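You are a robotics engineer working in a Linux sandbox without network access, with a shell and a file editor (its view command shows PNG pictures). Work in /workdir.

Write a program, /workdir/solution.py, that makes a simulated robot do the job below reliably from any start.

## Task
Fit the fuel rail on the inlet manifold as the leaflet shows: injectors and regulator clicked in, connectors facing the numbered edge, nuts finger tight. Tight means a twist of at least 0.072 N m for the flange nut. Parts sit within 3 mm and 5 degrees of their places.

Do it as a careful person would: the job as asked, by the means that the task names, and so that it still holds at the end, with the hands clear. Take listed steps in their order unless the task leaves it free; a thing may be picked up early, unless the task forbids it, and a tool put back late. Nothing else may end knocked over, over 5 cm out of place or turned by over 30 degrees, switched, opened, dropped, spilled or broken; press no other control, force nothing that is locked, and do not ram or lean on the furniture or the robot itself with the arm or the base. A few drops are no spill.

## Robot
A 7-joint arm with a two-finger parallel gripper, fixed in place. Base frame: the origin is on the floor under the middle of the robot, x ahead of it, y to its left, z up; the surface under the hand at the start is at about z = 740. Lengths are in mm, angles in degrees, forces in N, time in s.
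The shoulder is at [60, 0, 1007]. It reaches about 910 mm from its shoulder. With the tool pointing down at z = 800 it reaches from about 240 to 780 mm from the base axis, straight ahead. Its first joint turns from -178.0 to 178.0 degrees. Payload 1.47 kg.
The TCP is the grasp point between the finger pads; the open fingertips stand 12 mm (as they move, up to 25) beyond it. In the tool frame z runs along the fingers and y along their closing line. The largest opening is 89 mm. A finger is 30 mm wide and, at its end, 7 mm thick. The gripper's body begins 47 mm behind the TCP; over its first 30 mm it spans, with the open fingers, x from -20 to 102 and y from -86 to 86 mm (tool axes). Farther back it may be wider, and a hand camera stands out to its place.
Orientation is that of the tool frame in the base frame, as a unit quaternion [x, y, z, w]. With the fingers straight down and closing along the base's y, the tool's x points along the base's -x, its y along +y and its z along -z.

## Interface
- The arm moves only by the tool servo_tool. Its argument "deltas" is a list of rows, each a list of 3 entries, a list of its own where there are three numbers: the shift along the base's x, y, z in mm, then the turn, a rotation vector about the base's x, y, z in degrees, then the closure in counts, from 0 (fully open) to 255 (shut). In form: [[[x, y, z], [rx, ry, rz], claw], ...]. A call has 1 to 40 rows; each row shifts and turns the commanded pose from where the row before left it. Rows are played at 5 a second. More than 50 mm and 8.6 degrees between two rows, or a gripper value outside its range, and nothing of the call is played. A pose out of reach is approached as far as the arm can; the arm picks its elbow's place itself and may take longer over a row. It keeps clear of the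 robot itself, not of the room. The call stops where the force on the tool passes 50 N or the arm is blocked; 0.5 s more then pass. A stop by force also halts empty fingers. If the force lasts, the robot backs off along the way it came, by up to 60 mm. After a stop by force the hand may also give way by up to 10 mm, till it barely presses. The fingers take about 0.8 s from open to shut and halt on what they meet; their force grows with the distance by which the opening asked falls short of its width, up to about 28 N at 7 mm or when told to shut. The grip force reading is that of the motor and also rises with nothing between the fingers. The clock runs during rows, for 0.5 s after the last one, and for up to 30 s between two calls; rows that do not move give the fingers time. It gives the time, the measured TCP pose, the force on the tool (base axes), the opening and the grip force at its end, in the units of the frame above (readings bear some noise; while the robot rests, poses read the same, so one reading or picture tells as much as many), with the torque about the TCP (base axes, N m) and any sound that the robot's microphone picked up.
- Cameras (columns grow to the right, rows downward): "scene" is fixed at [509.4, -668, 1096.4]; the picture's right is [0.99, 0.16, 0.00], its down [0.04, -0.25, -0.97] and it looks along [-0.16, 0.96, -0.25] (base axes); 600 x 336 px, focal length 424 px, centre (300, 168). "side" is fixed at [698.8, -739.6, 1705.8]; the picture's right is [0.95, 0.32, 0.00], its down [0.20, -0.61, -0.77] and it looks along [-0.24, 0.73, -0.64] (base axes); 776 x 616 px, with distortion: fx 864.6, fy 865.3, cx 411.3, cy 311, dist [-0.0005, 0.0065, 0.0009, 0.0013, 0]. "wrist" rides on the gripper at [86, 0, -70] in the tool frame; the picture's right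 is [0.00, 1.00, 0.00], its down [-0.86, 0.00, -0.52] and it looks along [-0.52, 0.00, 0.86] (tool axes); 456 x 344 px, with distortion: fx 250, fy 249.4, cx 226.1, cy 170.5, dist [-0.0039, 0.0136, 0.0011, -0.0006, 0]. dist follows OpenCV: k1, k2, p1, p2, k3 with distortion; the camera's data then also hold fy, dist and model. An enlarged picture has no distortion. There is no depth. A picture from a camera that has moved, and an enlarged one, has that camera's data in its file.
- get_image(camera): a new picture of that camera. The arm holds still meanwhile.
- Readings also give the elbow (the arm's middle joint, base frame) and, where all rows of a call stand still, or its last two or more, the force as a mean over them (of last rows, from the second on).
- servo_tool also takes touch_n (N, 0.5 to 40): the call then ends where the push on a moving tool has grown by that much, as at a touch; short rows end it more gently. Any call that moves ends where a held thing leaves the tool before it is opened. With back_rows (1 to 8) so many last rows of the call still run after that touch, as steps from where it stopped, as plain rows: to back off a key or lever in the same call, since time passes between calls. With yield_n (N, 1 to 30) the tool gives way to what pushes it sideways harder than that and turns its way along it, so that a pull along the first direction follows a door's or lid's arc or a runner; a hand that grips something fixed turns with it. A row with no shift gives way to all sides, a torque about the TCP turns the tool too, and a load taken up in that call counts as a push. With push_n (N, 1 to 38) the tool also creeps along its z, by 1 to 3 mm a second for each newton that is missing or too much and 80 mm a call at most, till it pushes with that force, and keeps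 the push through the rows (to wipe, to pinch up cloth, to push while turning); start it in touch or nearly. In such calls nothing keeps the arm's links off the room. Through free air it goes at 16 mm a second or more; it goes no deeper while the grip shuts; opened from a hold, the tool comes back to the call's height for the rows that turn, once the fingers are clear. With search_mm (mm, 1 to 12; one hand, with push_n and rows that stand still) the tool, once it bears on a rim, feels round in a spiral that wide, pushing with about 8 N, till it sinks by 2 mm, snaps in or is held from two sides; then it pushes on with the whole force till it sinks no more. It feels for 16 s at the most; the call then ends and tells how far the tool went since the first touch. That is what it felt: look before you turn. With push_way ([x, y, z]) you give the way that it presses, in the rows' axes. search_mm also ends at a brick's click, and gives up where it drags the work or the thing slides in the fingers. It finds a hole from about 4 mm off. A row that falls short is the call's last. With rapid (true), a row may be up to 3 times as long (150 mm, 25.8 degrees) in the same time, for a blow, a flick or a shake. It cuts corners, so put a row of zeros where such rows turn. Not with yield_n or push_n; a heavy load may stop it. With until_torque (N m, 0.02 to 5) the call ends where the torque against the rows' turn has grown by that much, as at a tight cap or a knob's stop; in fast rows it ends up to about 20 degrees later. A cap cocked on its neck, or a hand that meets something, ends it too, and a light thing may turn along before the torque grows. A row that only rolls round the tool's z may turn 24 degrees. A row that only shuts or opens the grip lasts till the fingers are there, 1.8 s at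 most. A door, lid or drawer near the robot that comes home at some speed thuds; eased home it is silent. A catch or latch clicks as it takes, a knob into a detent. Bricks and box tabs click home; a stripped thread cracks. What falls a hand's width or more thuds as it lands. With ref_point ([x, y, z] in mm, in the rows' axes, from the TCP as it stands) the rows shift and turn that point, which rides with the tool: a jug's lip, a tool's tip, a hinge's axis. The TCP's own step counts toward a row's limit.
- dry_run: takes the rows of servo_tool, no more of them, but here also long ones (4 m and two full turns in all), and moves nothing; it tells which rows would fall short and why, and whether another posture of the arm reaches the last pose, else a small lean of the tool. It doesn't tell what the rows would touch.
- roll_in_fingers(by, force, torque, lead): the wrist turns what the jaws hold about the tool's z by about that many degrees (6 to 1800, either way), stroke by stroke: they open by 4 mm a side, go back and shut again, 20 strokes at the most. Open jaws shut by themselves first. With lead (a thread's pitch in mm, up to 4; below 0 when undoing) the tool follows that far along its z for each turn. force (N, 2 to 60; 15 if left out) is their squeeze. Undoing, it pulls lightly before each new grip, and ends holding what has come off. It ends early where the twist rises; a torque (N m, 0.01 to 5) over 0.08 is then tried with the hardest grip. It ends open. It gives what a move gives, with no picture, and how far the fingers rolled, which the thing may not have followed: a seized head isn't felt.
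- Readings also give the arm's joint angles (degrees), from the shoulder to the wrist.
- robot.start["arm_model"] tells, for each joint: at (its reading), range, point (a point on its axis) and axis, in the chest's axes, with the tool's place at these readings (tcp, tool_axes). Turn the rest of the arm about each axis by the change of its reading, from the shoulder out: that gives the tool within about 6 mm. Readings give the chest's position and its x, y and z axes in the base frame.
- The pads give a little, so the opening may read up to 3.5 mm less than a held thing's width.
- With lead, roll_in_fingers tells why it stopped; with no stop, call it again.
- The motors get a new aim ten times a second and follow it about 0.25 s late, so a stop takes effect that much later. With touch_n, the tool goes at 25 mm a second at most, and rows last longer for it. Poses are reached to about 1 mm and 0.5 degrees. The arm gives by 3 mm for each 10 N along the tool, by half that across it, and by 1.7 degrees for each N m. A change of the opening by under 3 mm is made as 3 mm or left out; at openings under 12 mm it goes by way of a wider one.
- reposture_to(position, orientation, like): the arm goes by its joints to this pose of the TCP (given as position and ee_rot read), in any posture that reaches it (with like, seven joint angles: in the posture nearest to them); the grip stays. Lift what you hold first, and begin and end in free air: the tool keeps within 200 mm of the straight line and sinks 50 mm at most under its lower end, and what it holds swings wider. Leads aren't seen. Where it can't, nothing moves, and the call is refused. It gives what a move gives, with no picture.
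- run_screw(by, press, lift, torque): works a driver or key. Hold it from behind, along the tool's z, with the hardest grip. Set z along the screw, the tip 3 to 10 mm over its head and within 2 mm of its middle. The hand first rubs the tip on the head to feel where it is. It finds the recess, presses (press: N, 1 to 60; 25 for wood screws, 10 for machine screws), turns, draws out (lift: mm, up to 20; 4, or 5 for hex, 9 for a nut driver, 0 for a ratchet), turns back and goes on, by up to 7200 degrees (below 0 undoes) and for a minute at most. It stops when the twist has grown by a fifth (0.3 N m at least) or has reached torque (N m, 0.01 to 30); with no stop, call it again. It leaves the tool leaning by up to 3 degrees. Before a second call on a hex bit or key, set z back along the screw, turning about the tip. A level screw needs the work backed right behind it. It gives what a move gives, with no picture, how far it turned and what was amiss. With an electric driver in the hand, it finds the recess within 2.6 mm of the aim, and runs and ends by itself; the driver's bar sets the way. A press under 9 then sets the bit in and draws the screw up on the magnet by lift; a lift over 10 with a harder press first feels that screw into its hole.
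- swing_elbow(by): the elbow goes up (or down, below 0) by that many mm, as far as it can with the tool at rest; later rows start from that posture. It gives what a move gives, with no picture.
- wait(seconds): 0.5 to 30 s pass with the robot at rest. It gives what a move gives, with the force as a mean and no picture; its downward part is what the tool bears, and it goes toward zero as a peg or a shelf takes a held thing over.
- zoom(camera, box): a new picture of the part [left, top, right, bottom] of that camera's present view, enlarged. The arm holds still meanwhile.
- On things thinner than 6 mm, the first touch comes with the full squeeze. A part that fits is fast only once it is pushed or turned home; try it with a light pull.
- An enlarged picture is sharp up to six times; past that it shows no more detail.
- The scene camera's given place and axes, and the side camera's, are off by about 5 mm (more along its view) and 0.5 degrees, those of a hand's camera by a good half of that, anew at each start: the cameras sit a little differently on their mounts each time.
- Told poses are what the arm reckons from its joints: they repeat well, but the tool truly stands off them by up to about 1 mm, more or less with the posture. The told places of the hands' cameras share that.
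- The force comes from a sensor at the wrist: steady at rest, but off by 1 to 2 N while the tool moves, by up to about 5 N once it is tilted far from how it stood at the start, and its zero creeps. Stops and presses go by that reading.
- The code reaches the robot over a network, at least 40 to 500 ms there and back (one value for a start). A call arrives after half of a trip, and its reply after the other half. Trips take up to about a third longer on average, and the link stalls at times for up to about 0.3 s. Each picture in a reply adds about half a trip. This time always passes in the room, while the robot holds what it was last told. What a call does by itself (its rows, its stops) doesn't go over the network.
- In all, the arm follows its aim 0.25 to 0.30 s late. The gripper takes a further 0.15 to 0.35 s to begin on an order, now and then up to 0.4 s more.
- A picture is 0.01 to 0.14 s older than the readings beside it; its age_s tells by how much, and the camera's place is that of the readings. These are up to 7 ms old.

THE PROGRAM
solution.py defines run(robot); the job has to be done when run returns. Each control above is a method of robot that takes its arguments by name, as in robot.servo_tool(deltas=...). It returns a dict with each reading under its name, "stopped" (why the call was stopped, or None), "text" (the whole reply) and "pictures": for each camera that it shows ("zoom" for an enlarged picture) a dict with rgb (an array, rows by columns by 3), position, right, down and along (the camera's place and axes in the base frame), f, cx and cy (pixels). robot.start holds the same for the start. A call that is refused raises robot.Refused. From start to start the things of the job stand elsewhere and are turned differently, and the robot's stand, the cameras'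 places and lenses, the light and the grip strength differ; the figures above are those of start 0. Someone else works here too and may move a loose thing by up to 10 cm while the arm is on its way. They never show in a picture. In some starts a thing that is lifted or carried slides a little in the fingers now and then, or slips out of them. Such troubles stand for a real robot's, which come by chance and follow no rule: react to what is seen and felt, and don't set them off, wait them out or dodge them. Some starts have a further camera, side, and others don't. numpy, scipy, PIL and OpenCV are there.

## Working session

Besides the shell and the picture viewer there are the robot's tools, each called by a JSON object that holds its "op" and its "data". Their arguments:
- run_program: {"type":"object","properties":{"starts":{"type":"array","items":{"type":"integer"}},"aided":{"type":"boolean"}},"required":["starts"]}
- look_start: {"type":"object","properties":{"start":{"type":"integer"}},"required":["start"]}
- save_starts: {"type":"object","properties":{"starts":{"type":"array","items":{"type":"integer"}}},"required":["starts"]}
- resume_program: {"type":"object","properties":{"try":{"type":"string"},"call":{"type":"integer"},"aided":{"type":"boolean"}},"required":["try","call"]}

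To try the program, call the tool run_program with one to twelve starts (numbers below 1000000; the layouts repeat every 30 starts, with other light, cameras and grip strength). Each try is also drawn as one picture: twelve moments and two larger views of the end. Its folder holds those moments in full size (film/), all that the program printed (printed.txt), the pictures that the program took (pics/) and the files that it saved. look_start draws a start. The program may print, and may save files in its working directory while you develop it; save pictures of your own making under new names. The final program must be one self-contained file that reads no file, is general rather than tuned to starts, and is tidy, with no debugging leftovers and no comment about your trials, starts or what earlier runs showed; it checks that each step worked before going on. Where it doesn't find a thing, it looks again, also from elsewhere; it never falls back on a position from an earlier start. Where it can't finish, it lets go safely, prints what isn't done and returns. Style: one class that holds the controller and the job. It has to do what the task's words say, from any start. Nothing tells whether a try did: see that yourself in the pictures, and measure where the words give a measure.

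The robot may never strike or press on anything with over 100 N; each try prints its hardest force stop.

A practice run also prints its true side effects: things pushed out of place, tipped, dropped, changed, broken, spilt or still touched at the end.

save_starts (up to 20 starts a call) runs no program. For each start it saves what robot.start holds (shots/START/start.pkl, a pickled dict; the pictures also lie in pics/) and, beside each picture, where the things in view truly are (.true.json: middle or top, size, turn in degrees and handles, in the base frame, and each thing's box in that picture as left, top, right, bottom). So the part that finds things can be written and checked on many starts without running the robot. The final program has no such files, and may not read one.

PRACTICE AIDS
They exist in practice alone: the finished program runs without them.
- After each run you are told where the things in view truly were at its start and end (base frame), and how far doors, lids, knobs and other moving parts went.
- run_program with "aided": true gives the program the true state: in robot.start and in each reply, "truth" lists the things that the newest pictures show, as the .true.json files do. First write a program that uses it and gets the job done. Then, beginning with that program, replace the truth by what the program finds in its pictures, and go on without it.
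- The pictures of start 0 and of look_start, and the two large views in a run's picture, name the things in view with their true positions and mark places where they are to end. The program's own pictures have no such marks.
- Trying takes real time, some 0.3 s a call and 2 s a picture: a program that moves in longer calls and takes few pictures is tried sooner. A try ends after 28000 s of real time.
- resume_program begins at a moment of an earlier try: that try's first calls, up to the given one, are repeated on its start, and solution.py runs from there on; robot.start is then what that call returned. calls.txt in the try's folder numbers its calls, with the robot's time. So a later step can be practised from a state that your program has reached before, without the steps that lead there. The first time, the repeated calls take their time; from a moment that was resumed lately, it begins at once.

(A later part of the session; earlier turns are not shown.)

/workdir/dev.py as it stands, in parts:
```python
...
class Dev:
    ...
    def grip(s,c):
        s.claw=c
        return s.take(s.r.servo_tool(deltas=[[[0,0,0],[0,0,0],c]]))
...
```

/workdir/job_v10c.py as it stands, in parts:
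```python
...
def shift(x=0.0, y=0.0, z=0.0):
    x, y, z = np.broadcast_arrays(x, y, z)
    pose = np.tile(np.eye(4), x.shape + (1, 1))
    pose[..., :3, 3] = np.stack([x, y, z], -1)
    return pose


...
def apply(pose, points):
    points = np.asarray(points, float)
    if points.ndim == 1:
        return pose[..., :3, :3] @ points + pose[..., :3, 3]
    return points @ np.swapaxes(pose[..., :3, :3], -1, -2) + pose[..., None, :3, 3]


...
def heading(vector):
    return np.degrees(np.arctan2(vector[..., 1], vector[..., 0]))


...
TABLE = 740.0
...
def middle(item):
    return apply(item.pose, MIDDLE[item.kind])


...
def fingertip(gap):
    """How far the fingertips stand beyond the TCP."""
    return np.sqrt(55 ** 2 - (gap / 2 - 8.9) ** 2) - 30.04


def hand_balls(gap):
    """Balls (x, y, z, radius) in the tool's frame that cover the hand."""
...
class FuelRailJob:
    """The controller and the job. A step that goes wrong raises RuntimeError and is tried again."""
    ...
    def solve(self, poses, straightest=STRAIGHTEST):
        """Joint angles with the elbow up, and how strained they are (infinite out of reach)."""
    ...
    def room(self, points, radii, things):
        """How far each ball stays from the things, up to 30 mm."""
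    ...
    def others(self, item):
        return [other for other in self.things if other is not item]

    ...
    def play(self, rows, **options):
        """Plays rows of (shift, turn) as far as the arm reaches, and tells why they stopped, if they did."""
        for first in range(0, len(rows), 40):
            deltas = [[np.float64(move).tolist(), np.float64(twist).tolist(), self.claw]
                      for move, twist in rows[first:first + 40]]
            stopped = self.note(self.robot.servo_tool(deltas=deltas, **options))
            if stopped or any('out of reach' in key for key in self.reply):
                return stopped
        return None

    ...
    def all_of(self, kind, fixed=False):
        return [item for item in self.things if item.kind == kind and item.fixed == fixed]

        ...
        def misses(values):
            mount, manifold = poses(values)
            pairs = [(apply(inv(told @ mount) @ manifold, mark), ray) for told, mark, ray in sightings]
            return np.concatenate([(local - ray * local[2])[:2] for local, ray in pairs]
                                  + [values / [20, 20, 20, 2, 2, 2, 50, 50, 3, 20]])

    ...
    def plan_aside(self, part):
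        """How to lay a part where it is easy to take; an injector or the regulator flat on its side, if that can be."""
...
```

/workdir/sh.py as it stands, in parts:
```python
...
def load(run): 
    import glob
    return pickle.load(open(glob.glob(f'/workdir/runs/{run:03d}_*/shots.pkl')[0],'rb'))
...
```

```bash
cd /workdir && cat > t_29.py <<'EOF'
import pickle,sys,time,importlib
import numpy as np
for name in ('job_v9','job'):
    m=importlib.import_module(name); globals().update(vars(m))
    J=m.FuelRailJob.__new__(m.FuelRailJob); J.__dict__.update(pickle.load(open('runs/030_start89/state_308.pkl','rb')))
    J.misses=[];J.tries=0
    for t in J.things: t.__dict__.setdefault('askew',False);t.__dict__.setdefault('moves',0);t.__dict__.setdefault('doubt',0)
    M=J.manifold.pose
    part=min(J.all_of('nut'),key=lambda t:norm(middle(t)-[392,285,745]))
    print(name,[(t.kind[:3],apply(inv(M),middle(t)).round().tolist()) for t in J.things if t.kind in('rail','nut') and t.doubt<10])
    for dx,dy in ((0,0),(.8,.8),(-.8,-.8)):
      part.pose=shift(392+dx,285+dy,TABLE);J.misses=[]
      for k in range(3):
        p=J.plan_aside(part)
        if not p: print('none');break
        L=inv(M)@p.grip.tool;balls=hand_balls(p.grip.gap);pts=apply(p.grip.tool,balls[:,:3])
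        rooms=sorted((J.room(pts,balls[:,3],[t]).min().round(1),t.kind,balls[J.room(pts,balls[:,3],[t]).argmin()].round().tolist()) for t in J.others(part))[:2]
        print(apply(inv(M),middle(part)).round(1),round(p.grip.cost),p.grip.gap,'tip',apply(L,(0,0,fingertip(p.grip.gap))).round(1),'yaw',round(heading(L[:3,0])),np.degrees(L[:2,2]).round(),J.solve(p.grip.tool[None])[0][0].round()[[0,1,3,6]],*rooms)
        J.misses.append(p.grip.tool)
EOF
python3 t_29.py | sed 's/np.float64//g; s/\.0\b//g'
```

```text
job_v9 [('rai', [106, -173, 22]), ('nut', [354, -152, 5])]
[-74.8 -42.5   5. ] 28 27.8 tip [-77.9 -54.1   3.7] yaw 75 [0. 0.] [ 41.  13. 138.  11.] ((1.5), 'manifold', [12, -17, 21, 4]) ((5.4), 'injector', [0, -56, -53, 12])
[-74.8 -42.5   5. ] 35 27.8 tip [-71.8 -53.9   3.7] yaw -75 [-1.  4.] [ 40.  12. 142. 157.] ((1.5), 'manifold', [-12, -17, 21, 4]) ((5.2), 'injector', [-12, -38, -59, 14])
[-74.8 -42.5   5. ] 39 27.8 tip [-77.9 -54.1   3.7] yaw 75 [0. 0.] [ 41.  13. 138.  11.] ((1.5), 'manifold', [12, -17, 21, 4]) ((5.4), 'injector', [0, -56, -53, 12])
[-74.8 -41.4   5. ] 34 20.8 tip [-77.9 -53.    4.3] yaw 75 [0. 0.] [ 41.  13. 138.  11.] ((1.3), 'manifold', [12, -14, 21, 4]) ((5.5), 'injector', [0, -53, -51, 12])
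[-74.8 -41.4   5. ] 41 20.8 tip [-71.8 -52.7   3.5] yaw -75 [-1.  4.] [ 40.  12. 142. 157.] ((1.3), 'manifold', [-12, -14, 21, 4]) ((4.2), 'injector', [-12, -38, -59, 14])
[-74.8 -41.4   5. ] 45 20.8 tip [-77.9 -53.    4.3] yaw 75 [0. 0.] [ 41.  13. 138.  11.] ((1.3), 'manifold', [12, -14, 21, 4]) ((5.5), 'injector', [0, -53, -51, 12])
[-74.8 -43.6   5. ] 25 27.8 tip [-77.9 -55.2   3.7] yaw 75 [0. 0.] [ 41.  13. 139.  11.] ((2.6), 'manifold', [12, -17, 21, 4]) ((5.9), 'injector', [91, 0, -83, 24])
[-74.8 -43.6   5. ] 33 27.8 tip [-71.8 -55.    3.7] yaw -75 [-1.  4.] [ 40.  12. 142. 157.] ((2.6), 'manifold', [-12, -17, 21, 4]) ((6.2), 'injector', [-12, -38, -59, 14])
[-74.8 -43.6   5. ] 36 27.8 tip [-77.9 -55.2   3.7] yaw 75 [0. 0.] [ 41.  13. 139.  11.] ((2.6), 'manifold', [12, -17, 21, 4]) ((5.9), 'injector', [91, 0, -83, 24])
job [('rai', [106, -173, 22]), ('nut', [354, -152, 5])]
[-74.8 -42.5   5. ] 30 27.8 tip [-77.9 -53.9   3.7] yaw 75 [1. 4.] [ 41.  12. 142.  13.] ((1.6), 'manifold', [12, -17, 21, 4]) ((4.4), 'injector', [91, 0, -83, 24])
[-74.8 -42.5   5. ] 36 27.8 tip [-71.8 -53.9   3.7] yaw -75 [-1.  4.] [ 40.  12. 142. 157.] ((1.5), 'manifold', [-12, -17, 21, 4]) ((5.2), 'injector', [-12, -38, -59, 14])
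[-74.8 -42.5   5. ] 41 27.8 tip [-77.9 -53.9   3.7] yaw 75 [1. 4.] [ 41.  12. 142.  13.] ((1.6), 'manifold', [12, -17, 21, 4]) ((4.4), 'injector', [91, 0, -83, 24])
[-74.8 -41.4   5. ] 36 20.8 tip [-77.9 -52.7   3.5] yaw 75 [1. 4.] [ 41.  12. 142.  13.] ((1.3), 'manifold', [12, -14, 21, 4]) ((5.3), 'injector', [91, 0, -83, 24])
[-74.8 -41.4   5. ] 41 20.8 tip [-71.8 -52.7   3.5] yaw -75 [-1.  4.] [ 40.  12. 142. 157.] ((1.3), 'manifold', [-12, -14, 21, 4]) ((4.2), 'injector', [-12, -38, -59, 14])
[-74.8 -41.4   5. ] 47 20.8 tip [-77.9 -52.7   3.5] yaw 75 [1. 4.] [ 41.  12. 142.  13.] ((1.3), 'manifold', [12, -14, 21, 4]) ((5.3), 'injector', [91, 0, -83, 24])
[-74.8 -43.6   5. ] 27 27.8 tip [-77.9 -55.    3.7] yaw 75 [1. 4.] [ 41.  12. 142.  13.] ((2.7), 'manifold', [12, -17, 21, 4]) ((3.6), 'injector', [91, 0, -83, 24])
[-74.8 -43.6   5. ] 33 27.8 tip [-71.8 -55.    3.7] yaw -75 [-1.  4.] [ 40.  12. 142. 157.] ((2.6), 'manifold', [-12, -17, 21, 4]) ((6.2), 'injector', [-12, -38, -59, 14])
[-74.8 -43.6   5. ] 38 27.8 tip [-77.9 -55.    3.7] yaw 75 [1. 4.] [ 41.  12. 142.  13.] ((2.7), 'manifold', [12, -17, 21, 4]) ((3.6), 'injector', [91, 0, -83, 24])
```

```bash
cd /workdir && cat > dev_peek2.py <<'EOF'
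import numpy as np, cv2
def run(robot):
    s=robot.start
    for k in ('position','ee_rot','contact_force','moment','finger_gap','stopped','joint angles'): print(k,s.get(k))
    def say(r): print(r['position'],r['contact_force'],r['moment'],(r['stopped'] or '')[:30])
    claw=int(round(255*(1-s['finger_gap']/88.8)))
    say(robot.servo_tool(deltas=[[[0,0,-1],[0,0,0],claw]]*6+[[[0,0,0],[0,0,0],claw]]*3,touch_n=8))
    say(robot.servo_tool(deltas=[[[0,0,0],[0,0,0],claw]]*8,push_n=6,push_way=[0,0,-1]))
    r=robot.get_image(camera='wrist')
    T=r.get('truth'); T=T['things'] if isinstance(T,dict) else T
    for t in T or []: print(t['name'],t['centre'],t['yaw'],t['tilt'])
    robot.zoom(camera='scene',box=[150,80,450,250])
EOF
cp dev_peek2.py solution.py
```

```text
(no output)
```

{"op": "resume_program", "data": {"try": "runs/063_start179", "call": 401, "aided": true}}

```text
start 179: the program ran to its end; ended at 1174 s after 4 calls; force stops 0; side effects: none; picture: runs/064_start179/film.png
truly, at the start (base frame, mm): fuel rail middle [440.0, 75.0, 762.0], turned -46.0 degrees; rail spacer middle [509.0, 156.0, 750.0], turned -94.0 degrees; rail spacer middle [660.0, -137.0, 750.0], turned -54.0 degrees; fuel injector middle [111.0, 549.0, 750.0], turned -157.0 degrees; fuel injector middle [402.0, 213.0, 750.0], turned 33.0 degrees; fuel injector middle [289.0, 561.0, 750.0], turned 149.0 degrees; fuel injector middle [190.0, 368.0, 750.0], turned -15.0 degrees; pressure regulator middle [791.0, 1.0, 761.0], turned 41.0 degrees; flange nut middle [392.0, 285.0, 745.0], turned 162.0 degrees; flange nut middle [617.0, -94.0, 745.0], turned -172.0 degrees; injector block middle [219.0, 488.0, 751.0], turned -45.0 degrees; fuel rail leaflet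 middle [679.0, 384.0, 873.0], turned -43.0 degrees
truly, at the end (base frame, mm): fuel rail middle [440.0, 75.0, 762.0], turned -46.0 degrees; rail spacer middle [566.0, 217.0, 843.0], turned 56.0 degrees; rail spacer middle [429.0, 353.0, 843.0], turned 6.0 degrees; fuel injector middle [503.0, 223.0, 806.0], turned -45.0 degrees; fuel injector middle [367.0, 358.0, 806.0], turned -44.0 degrees; fuel injector middle [571.0, 155.0, 806.0], turned -44.0 degrees; fuel injector middle [435.0, 291.0, 806.0], turned -44.0 degrees; pressure regulator middle [791.0, 1.0, 761.0], turned 41.0 degrees; flange nut middle [392.0, 285.0, 745.0], turned 162.0 degrees; flange nut middle [617.0, -94.0, 745.0], turned -172.0 degrees; injector block middle [218.0, 488.0, 751.0], turned -44.0 degrees; fuel rail leaflet middle [679.0, 384.0, 873.0], turned -43.0 degrees; regulator block middle [764.0, 85.0, 751.0], turned -45.0 degrees
position [385.4, 274.2, 771.4]
ee_rot [-0.5, 0.865, 0.018, 0.032]
contact_force [-0.4, -0.4, 1.1]
moment [-0.02, -0.02, 0.01]
finger_gap 28.1
stopped stopped in row 9: the force on the tool changed by as much as was asked; the commanded pose now lies on the row's line, as far along as the tool got
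joint angles [44.9, 11.5, -4.7, 141.8, 6.0, 22.9, 154.9]
[385.9, 273.8, 771.3] [0.2, -0.2, 1.6] [-0.05, -0.04, 0.0] stopped in row 6: the force on
[385.8, 273.9, 771.2] [-1.4, -2.6, 5.9] [-0.06, -0.07, -0.03] 
fuel rail [440.0, 75.0, 762.0] -46.0 0
rail spacer [566.0, 217.0, 843.0] 56.0 0
rail spacer [429.0, 353.0, 843.0] 6.0 0
fuel injector [503.0, 223.0, 806.0] -45.0 0
fuel injector [367.0, 358.0, 806.0] -44.0 0
fuel injector [571.0, 155.0, 806.0] -44.0 0
fuel injector [435.0, 291.0, 806.0] -44.0 0
pressure regulator [791.0, 1.0, 761.0] 41.0 90
flange nut [392.0, 285.0, 745.0] 162.0 0
flange nut [617.0, -94.0, 745.0] -172.0 0
injector block [218.0, 488.0, 751.0] -44.0 0
fuel rail leaflet [679.0, 384.0, 873.0] -43.0 0
regulator block [764.0, 85.0, 751.0] -45.0 0
```

```bash
cd /workdir && cp job_v10.py solution.py; cat runs/064_start179/printed.txt; ls runs/064_start179/pics | tail
```

```text
position [385.4, 274.2, 771.4]
ee_rot [-0.5, 0.865, 0.018, 0.032]
contact_force [-0.4, -0.4, 1.1]
moment [-0.02, -0.02, 0.01]
finger_gap 28.1
stopped stopped in row 9: the force on the tool changed by as much as was asked; the commanded pose now lies on the row's line, as far along as the tool got
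joint angles [44.9, 11.5, -4.7, 141.8, 6.0, 22.9, 154.9]
[385.9, 273.8, 771.3] [0.2, -0.2, 1.6] [-0.05, -0.04, 0.0] stopped in row 6: the force on
[385.8, 273.9, 771.2] [-1.4, -2.6, 5.9] [-0.06, -0.07, -0.03] 
fuel rail [440.0, 75.0, 762.0] -46.0 0
rail spacer [566.0, 217.0, 843.0] 56.0 0
rail spacer [429.0, 353.0, 843.0] 6.0 0
fuel injector [503.0, 223.0, 806.0] -45.0 0
fuel injector [367.0, 358.0, 806.0] -44.0 0
fuel injector [571.0, 155.0, 806.0] -44.0 0
fuel injector [435.0, 291.0, 806.0] -44.0 0
pressure regulator [791.0, 1.0, 761.0] 41.0 90
flange nut [392.0, 285.0, 745.0] 162.0 0
flange nut [617.0, -94.0, 745.0] -172.0 0
injector block [218.0, 488.0, 751.0] -44.0 0
fuel rail leaflet [679.0, 384.0, 873.0] -43.0 0
regulator block [764.0, 85.0, 751.0] -45.0 0
457_wrist.json
457_wrist.png
458_zoom.json
458_zoom.png
```

```bash
cd /workdir && cmp solution.py job_v10.py && echo same && wc -l solution.py && python3 -m py_compile solution.py && echo compiled && grep -n -i -E "open\(|truth|pickle|imwrite|\.save|trial|layout|start [0-9]" solution.py; grep -n "^class \|^def " solution.py; grep -n "print(" solution.py
```

```text
same
1782 solution.py
compiled
20:def shift(x=0.0, y=0.0, z=0.0):
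27:def turn(x=0.0, y=0.0, z=0.0):
36:def frame(x, y, z, origin=(0, 0, 0)):
42:def apply(pose, points):
49:def spin(start, goal):
55:def unit(vector):
59:def heading(vector):
63:def wrap(angle):
67:def ramp(value, low, high):
71:def downward(yaw, lean=0.0):
78:def box(colour, x, y, z, pose=np.eye(4)):
84:def rod(colour, z, radius, pose=np.eye(4), top=None, fillet=0):
93:def distance(solid, pose, columns):
203:def thing(kind, pose, fixed=False):
207:def middle(item):
211:def resting(kind, attitude):
228:def jiggle():
237:def fingertip(gap):
242:def hand_balls(gap):
261:def headroom(tool, gap):
267:def part_balls(kind):
281:def project(view, points):
286:def sample(image, view, points):
293:def paint(image, pixels, value):
298:def table_colour(pictures):
305:def classify(rgb, table):
322:def mosaic(views, masks, colours, grid):
334:def level_grid(centre, half, step):
340:def stencil(kind, pose, step):
357:def outline(view, item, colours):
386:def colour_edges(profiles):
393:def tint_edges(profiles):
400:def fit(item, views, slack, reach=6.0, axes=np.eye(4), colours=None, sharp=False):
437:def settle(item, views):
450:def evidence(item, views):
462:def spots(maps, step):
478:def ring(view, centre, radius, reach, sign=1):
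511:def on_side(kind, views, point, floor):
545:class FuelRailJob:
1781:def run(robot):
1756:                print(f'Trying again: {trouble}.')
1767:                print(f'The hand is not clear yet: {trouble}.')
1778:        print('Not fitted: ' + ', '.join(name for name, *_ in steps) + '.' if steps else 'All parts are fitted.')
```

```bash
cd /workdir && ls runs | tail -30 && for d in runs/063_*; do echo "== $d"; tail -n 25 $d/printed.txt; done
```

```text
047_start166
047_start169
048_start12
049_start169
050_start169
051_start169
052_start166
053_start169
054_start169
055_start169
056_start169
057_start169
058_start169
059_start169
060_start169
061_start169
062_start169
063_start174
063_start175
063_start176
063_start177
063_start178
063_start179
063_start180
063_start181
063_start182
063_start183
063_start184
063_start185
064_start179
== runs/063_start174
All parts are fitted.
== runs/063_start175
All parts are fitted.
== runs/063_start176
All parts are fitted.
== runs/063_start177
All parts are fitted.
== runs/063_start178
Trying again: the injector slipped.
Trying again: the spacer slipped.
Trying again: the nut slipped.
All parts are fitted.
== runs/063_start179
Trying again: the fingers missed the injector.
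Trying again: the fingers met something beside the part.
Trying again: the fingers met something beside the part.
Trying again: the fingers met something beside the part.
Trying again: the fingers met something beside the part.
Trying again: no place to look from.
Trying again: no nut can be taken.
Trying again: no place to look from.
All parts are fitted.
== runs/063_start180
Trying again: the injector slipped.
Trying again: the nut slipped.
All parts are fitted.
== runs/063_start181
Trying again: the fingers missed the injector.
Trying again: the injector did not go into its place.
Trying again: the injector slipped.
Trying again: the injector slipped.
Trying again: the injector slipped.
Trying again: the injector did not go into its place.
Trying again: the spacer slipped.
Trying again: no spacer can be taken.
Trying again: no spacer can be taken.
Trying again: the nut is not where it was seen.
Trying again: the nut is not where it was seen.
Trying again: no spacer can be taken.
Trying again: no spacer can be taken.
Trying again: no place to look from.
Trying again: no spacer can be taken.
Trying again: no spacer can be taken.
Trying again: the nut is not where it was seen.
Trying again: no spacer can be taken.
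Not fitted: spacer 2, rail, nut 1, nut 2, regulator.
== runs/063_start182
Trying again: the injector is not where it was seen.
All parts are fitted.
== runs/063_start183
Trying again: the rail slipped.
All parts are fitted.
== runs/063_start184
Trying again: the nut slipped.
All parts are fitted.
== runs/063_start185
All parts are fitted.
```

```bash
cd /workdir && ls runs/063_start179 runs/063_start179/film && ls *.py | head -80 && for d in runs/063_*; do echo "== $d $(wc -l < $d/calls.txt) calls; last: $(tail -n 1 $d/calls.txt | cut -c1-120)"; grep -i "roll_in_fingers" $d/calls.txt | cut -c1-260 | tail -n 4; done
```

```text
runs/063_start179:
calls.txt
film
film.png
pics
printed.txt
solution.py

runs/063_start179/film:
00_0s.png
01_46s.png
02_137s.png
03_260s.png
04_422s.png
05_677s.png
06_984s.png
07_1214s.png
08_1500s.png
09_1951s.png
10_2410s.png
11_2937s.png
ba.py
c1.py
c2.py
cam.py
cl.py
cm.py
dev.py
dev_drag.py
dev_full.py
dev_mess.py
dev_mess2.py
dev_peek.py
dev_peek2.py
dev_probe.py
dev_rail.py
dev_rail2.py
dev_res.py
dev_res2.py
dev_slip.py
e1.py
e10.py
e11.py
e12.py
e2.py
e3.py
e4.py
e5.py
e6.py
e7.py
e8.py
e9.py
ed.py
g1.py
g2.py
g3.py
g4.py
harness.py
job.py
job_v1.py
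job_v10.py
job_v10a.py
job_v10b.py
job_v10c.py
job_v2.py
job_v3.py
job_v4.py
job_v5.py
job_v6.py
job_v7.py
job_v8.py
job_v9.py
kin.py
lay.py
m1.py
mont.py
sh.py
solution.py
t_29.py
t_a.py
t_all.py
t_b.py
t_body.py
t_c.py
t_cls.py
t_cmp.py
t_d.py
t_dim.py
t_draw.py
t_draw2.py
t_draw3.py
t_draw4.py
t_draw5.py
t_draw6.py
t_draw7.py
t_edge.py
t_edge_data.py
t_far.py
t_fit.py
t_fit2.py
t_fit2x.py
== runs/063_start174 540 calls; last: 540 1704.2 s servo_tool
483 1553.8 s roll_in_fingers
485 1568.5 s roll_in_fingers
487 1583.3 s roll_in_fingers
489 1601.4 s roll_in_fingers
== runs/063_start175 520 calls; last: 520 1503.2 s servo_tool
444 1289.6 s roll_in_fingers
446 1304.2 s roll_in_fingers
448 1319.7 s roll_in_fingers
450 1340.3 s roll_in_fingers
== runs/063_start176 521 calls; last: 521 1505.9 s servo_tool
461 1347.4 s roll_in_fingers
463 1362.0 s roll_in_fingers
465 1376.8 s roll_in_fingers
467 1394.8 s roll_in_fingers
== runs/063_start177 505 calls; last: 505 1440.8 s servo_tool
445 1286.8 s roll_in_fingers
447 1301.1 s roll_in_fingers
449 1316.8 s roll_in_fingers
451 1335.7 s roll_in_fingers
== runs/063_start178 673 calls; last: 673 2091.1 s servo_tool
616 1931.5 s roll_in_fingers
618 1946.6 s roll_in_fingers
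620 1961.4 s roll_in_fingers
622 1983.8 s roll_in_fingers
== runs/063_start179 943 calls; last: 943 2936.6 s servo_tool
868 2701.2 s roll_in_fingers
870 2716.4 s roll_in_fingers
872 2731.2 s roll_in_fingers
874 2763.0 s roll_in_fingers
== runs/063_start180 610 calls; last: 610 1862.4 s servo_tool
553 1694.5 s roll_in_fingers
555 1710.0 s roll_in_fingers
557 1734.8 s roll_in_fingers
559 1753.1 s roll_in_fingers
== runs/063_start181 1419 calls; last: 1419 5131.9 s servo_tool
== runs/063_start182 590 calls; last: 590 2014.8 s servo_tool
531 1842.6 s roll_in_fingers
533 1857.8 s roll_in_fingers
535 1873.3 s roll_in_fingers
537 1892.4 s roll_in_fingers
== runs/063_start183 635 calls; last: 635 2075.8 s servo_tool
577 1910.8 s roll_in_fingers
579 1925.8 s roll_in_fingers
581 1941.5 s roll_in_fingers
583 1959.8 s roll_in_fingers
== runs/063_start184 591 calls; last: 591 1899.1 s servo_tool
532 1733.8 s roll_in_fingers
534 1749.4 s roll_in_fingers
536 1764.6 s roll_in_fingers
538 1783.5 s roll_in_fingers
== runs/063_start185 555 calls; last: 555 1616.7 s servo_tool
479 1403.4 s roll_in_fingers
481 1417.8 s roll_in_fingers
483 1442.4 s roll_in_fingers
485 1464.5 s roll_in_fingers
```

View /workdir/runs/063_start179/film.png

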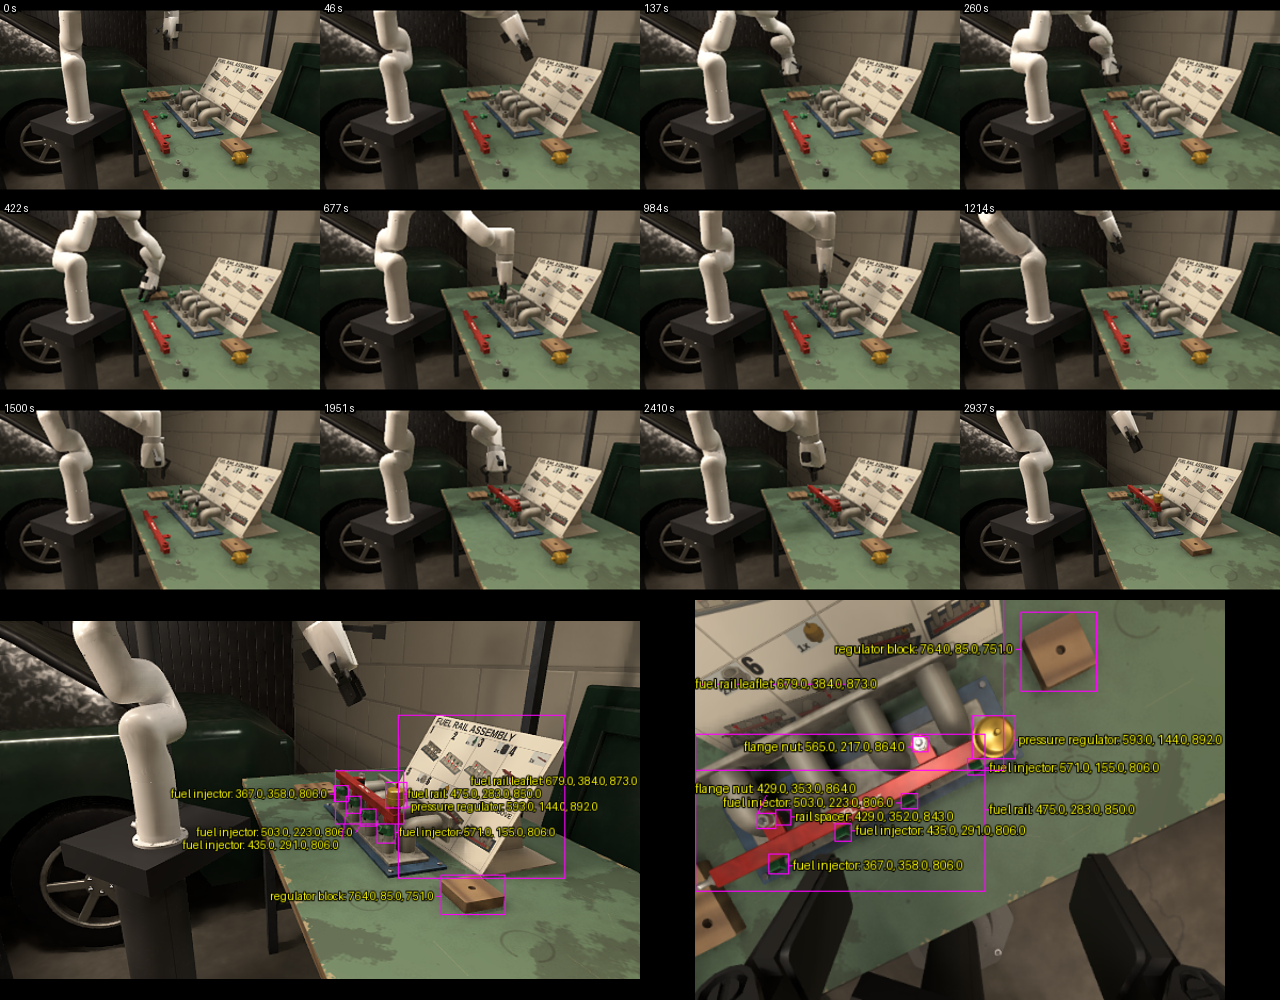

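View /workdir/runs/063_start181/film.png

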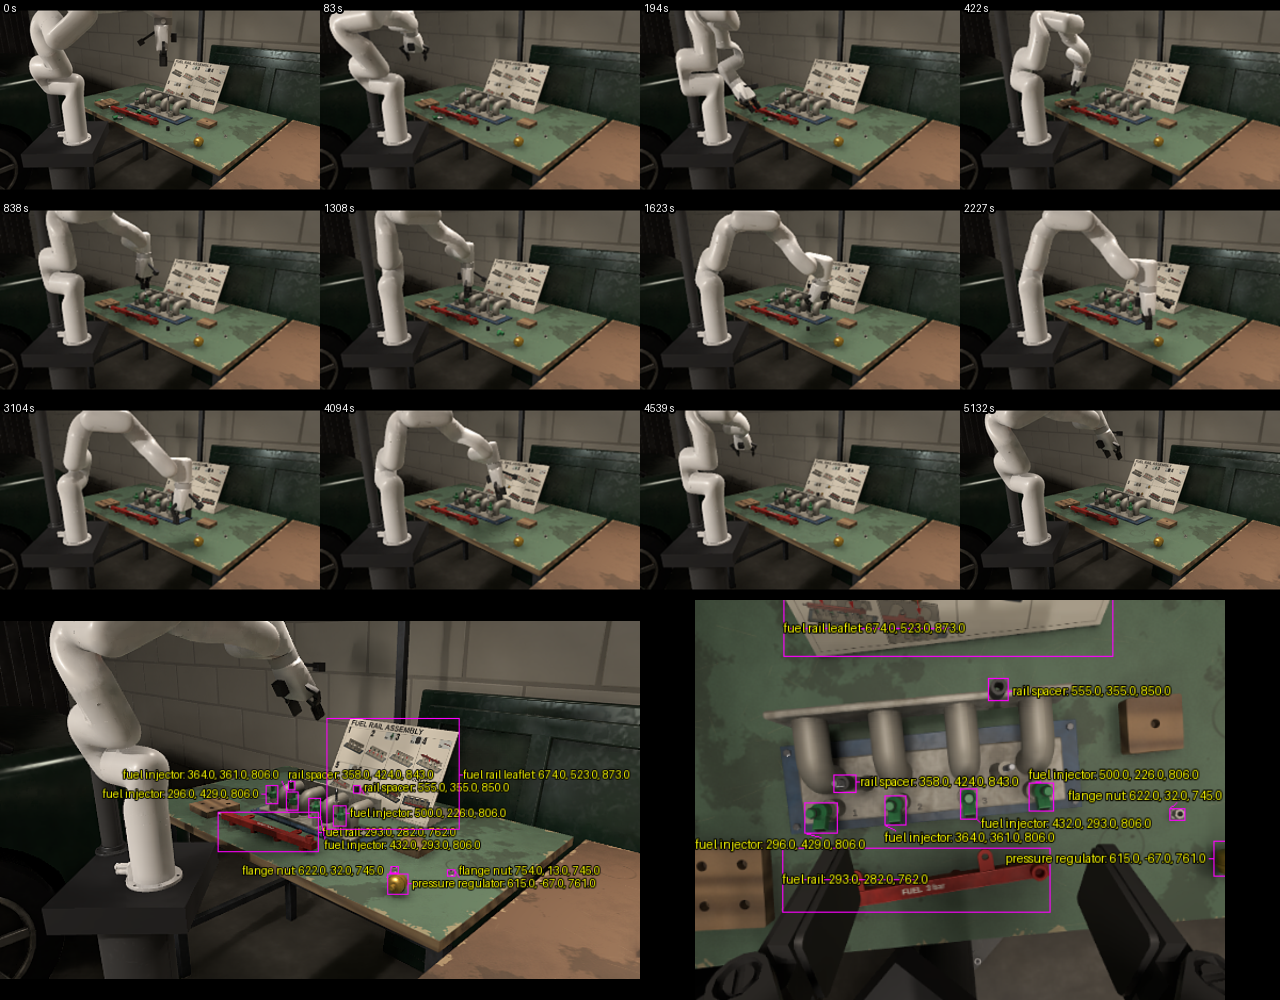

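```bash
cd /workdir && for d in runs/063_*; do cmp $d/solution.py solution.py && echo "$d same"; done; grep -n -B12 -A22 "roll_in_fingers" solution.py | sed -n 1,90p
```

```text
runs/063_start174 same
runs/063_start175 same
runs/063_start176 same
runs/063_start177 same
runs/063_start178 same
runs/063_start179 same
runs/063_start180 same
runs/063_start181 same
runs/063_start182 same
runs/063_start183 same
runs/063_start184 same
runs/063_start185 same
1673-
1674-    def wind_back(self):
1675-        """Turns the open fingers back by whole flats of a nut, so that a half turn keeps clear of the wrist's limit."""
1676-        flats = round((self.reply['joint angles'][6] + 90) / 60)
1677-        self.play([(0 * UP, 7.5 * np.sign(flats) * UP)] * 8 * abs(flats) + STILL, touch_n=GUARD)
1678-
1679-    def run_down(self, nut, travel):
1680-        """Rolls a nut down its thread by about this travel at most, and tells whether it came finger tight."""
1681-        grip = self.plan_here(nut, nut.pose[None]).grip
1682-        self.reach(nut, grip)
1683-        for _ in range(int(2 * travel / PITCH) + 1):
1684-            self.wind_back()
1685:            stopped = self.note(self.robot.roll_in_fingers(by=180, force=15, torque=TWIST, lead=PITCH))
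1686-            if stopped:
1687-                break
1688-        self.set_gap(0)
1689-        tight = self.play([(0 * UP, -1.5 * UP)] * 14 + STILL, until_torque=TWIST)
1690-        tight = 'torque' in str(tight) and self.gap > 11
1691-        self.set_gap(grip.gap)
1692-        self.rise(40)
1693-        return tight
1694-
1695-    def fit_nut(self, stud):
1696-        nut = self.nut_on(stud)
1697-        if not nut:
1698-            self.insert(self.fetch('nut', shift(*self.stud_top(stud) - PILOT * UP) @ ANY_YAW), PILOT)
1699-            self.release(fixed=True)
1700-            nut = self.nut_on(stud)
1701-        tight = False
1702-        for _ in range(4):
1703-            if not nut:
1704-                break
1705-            height = (inv(self.manifold.pose) @ nut.pose)[2, 3] - TAB_TOP
1706-            if tight and height < 3:
1707-                return
```

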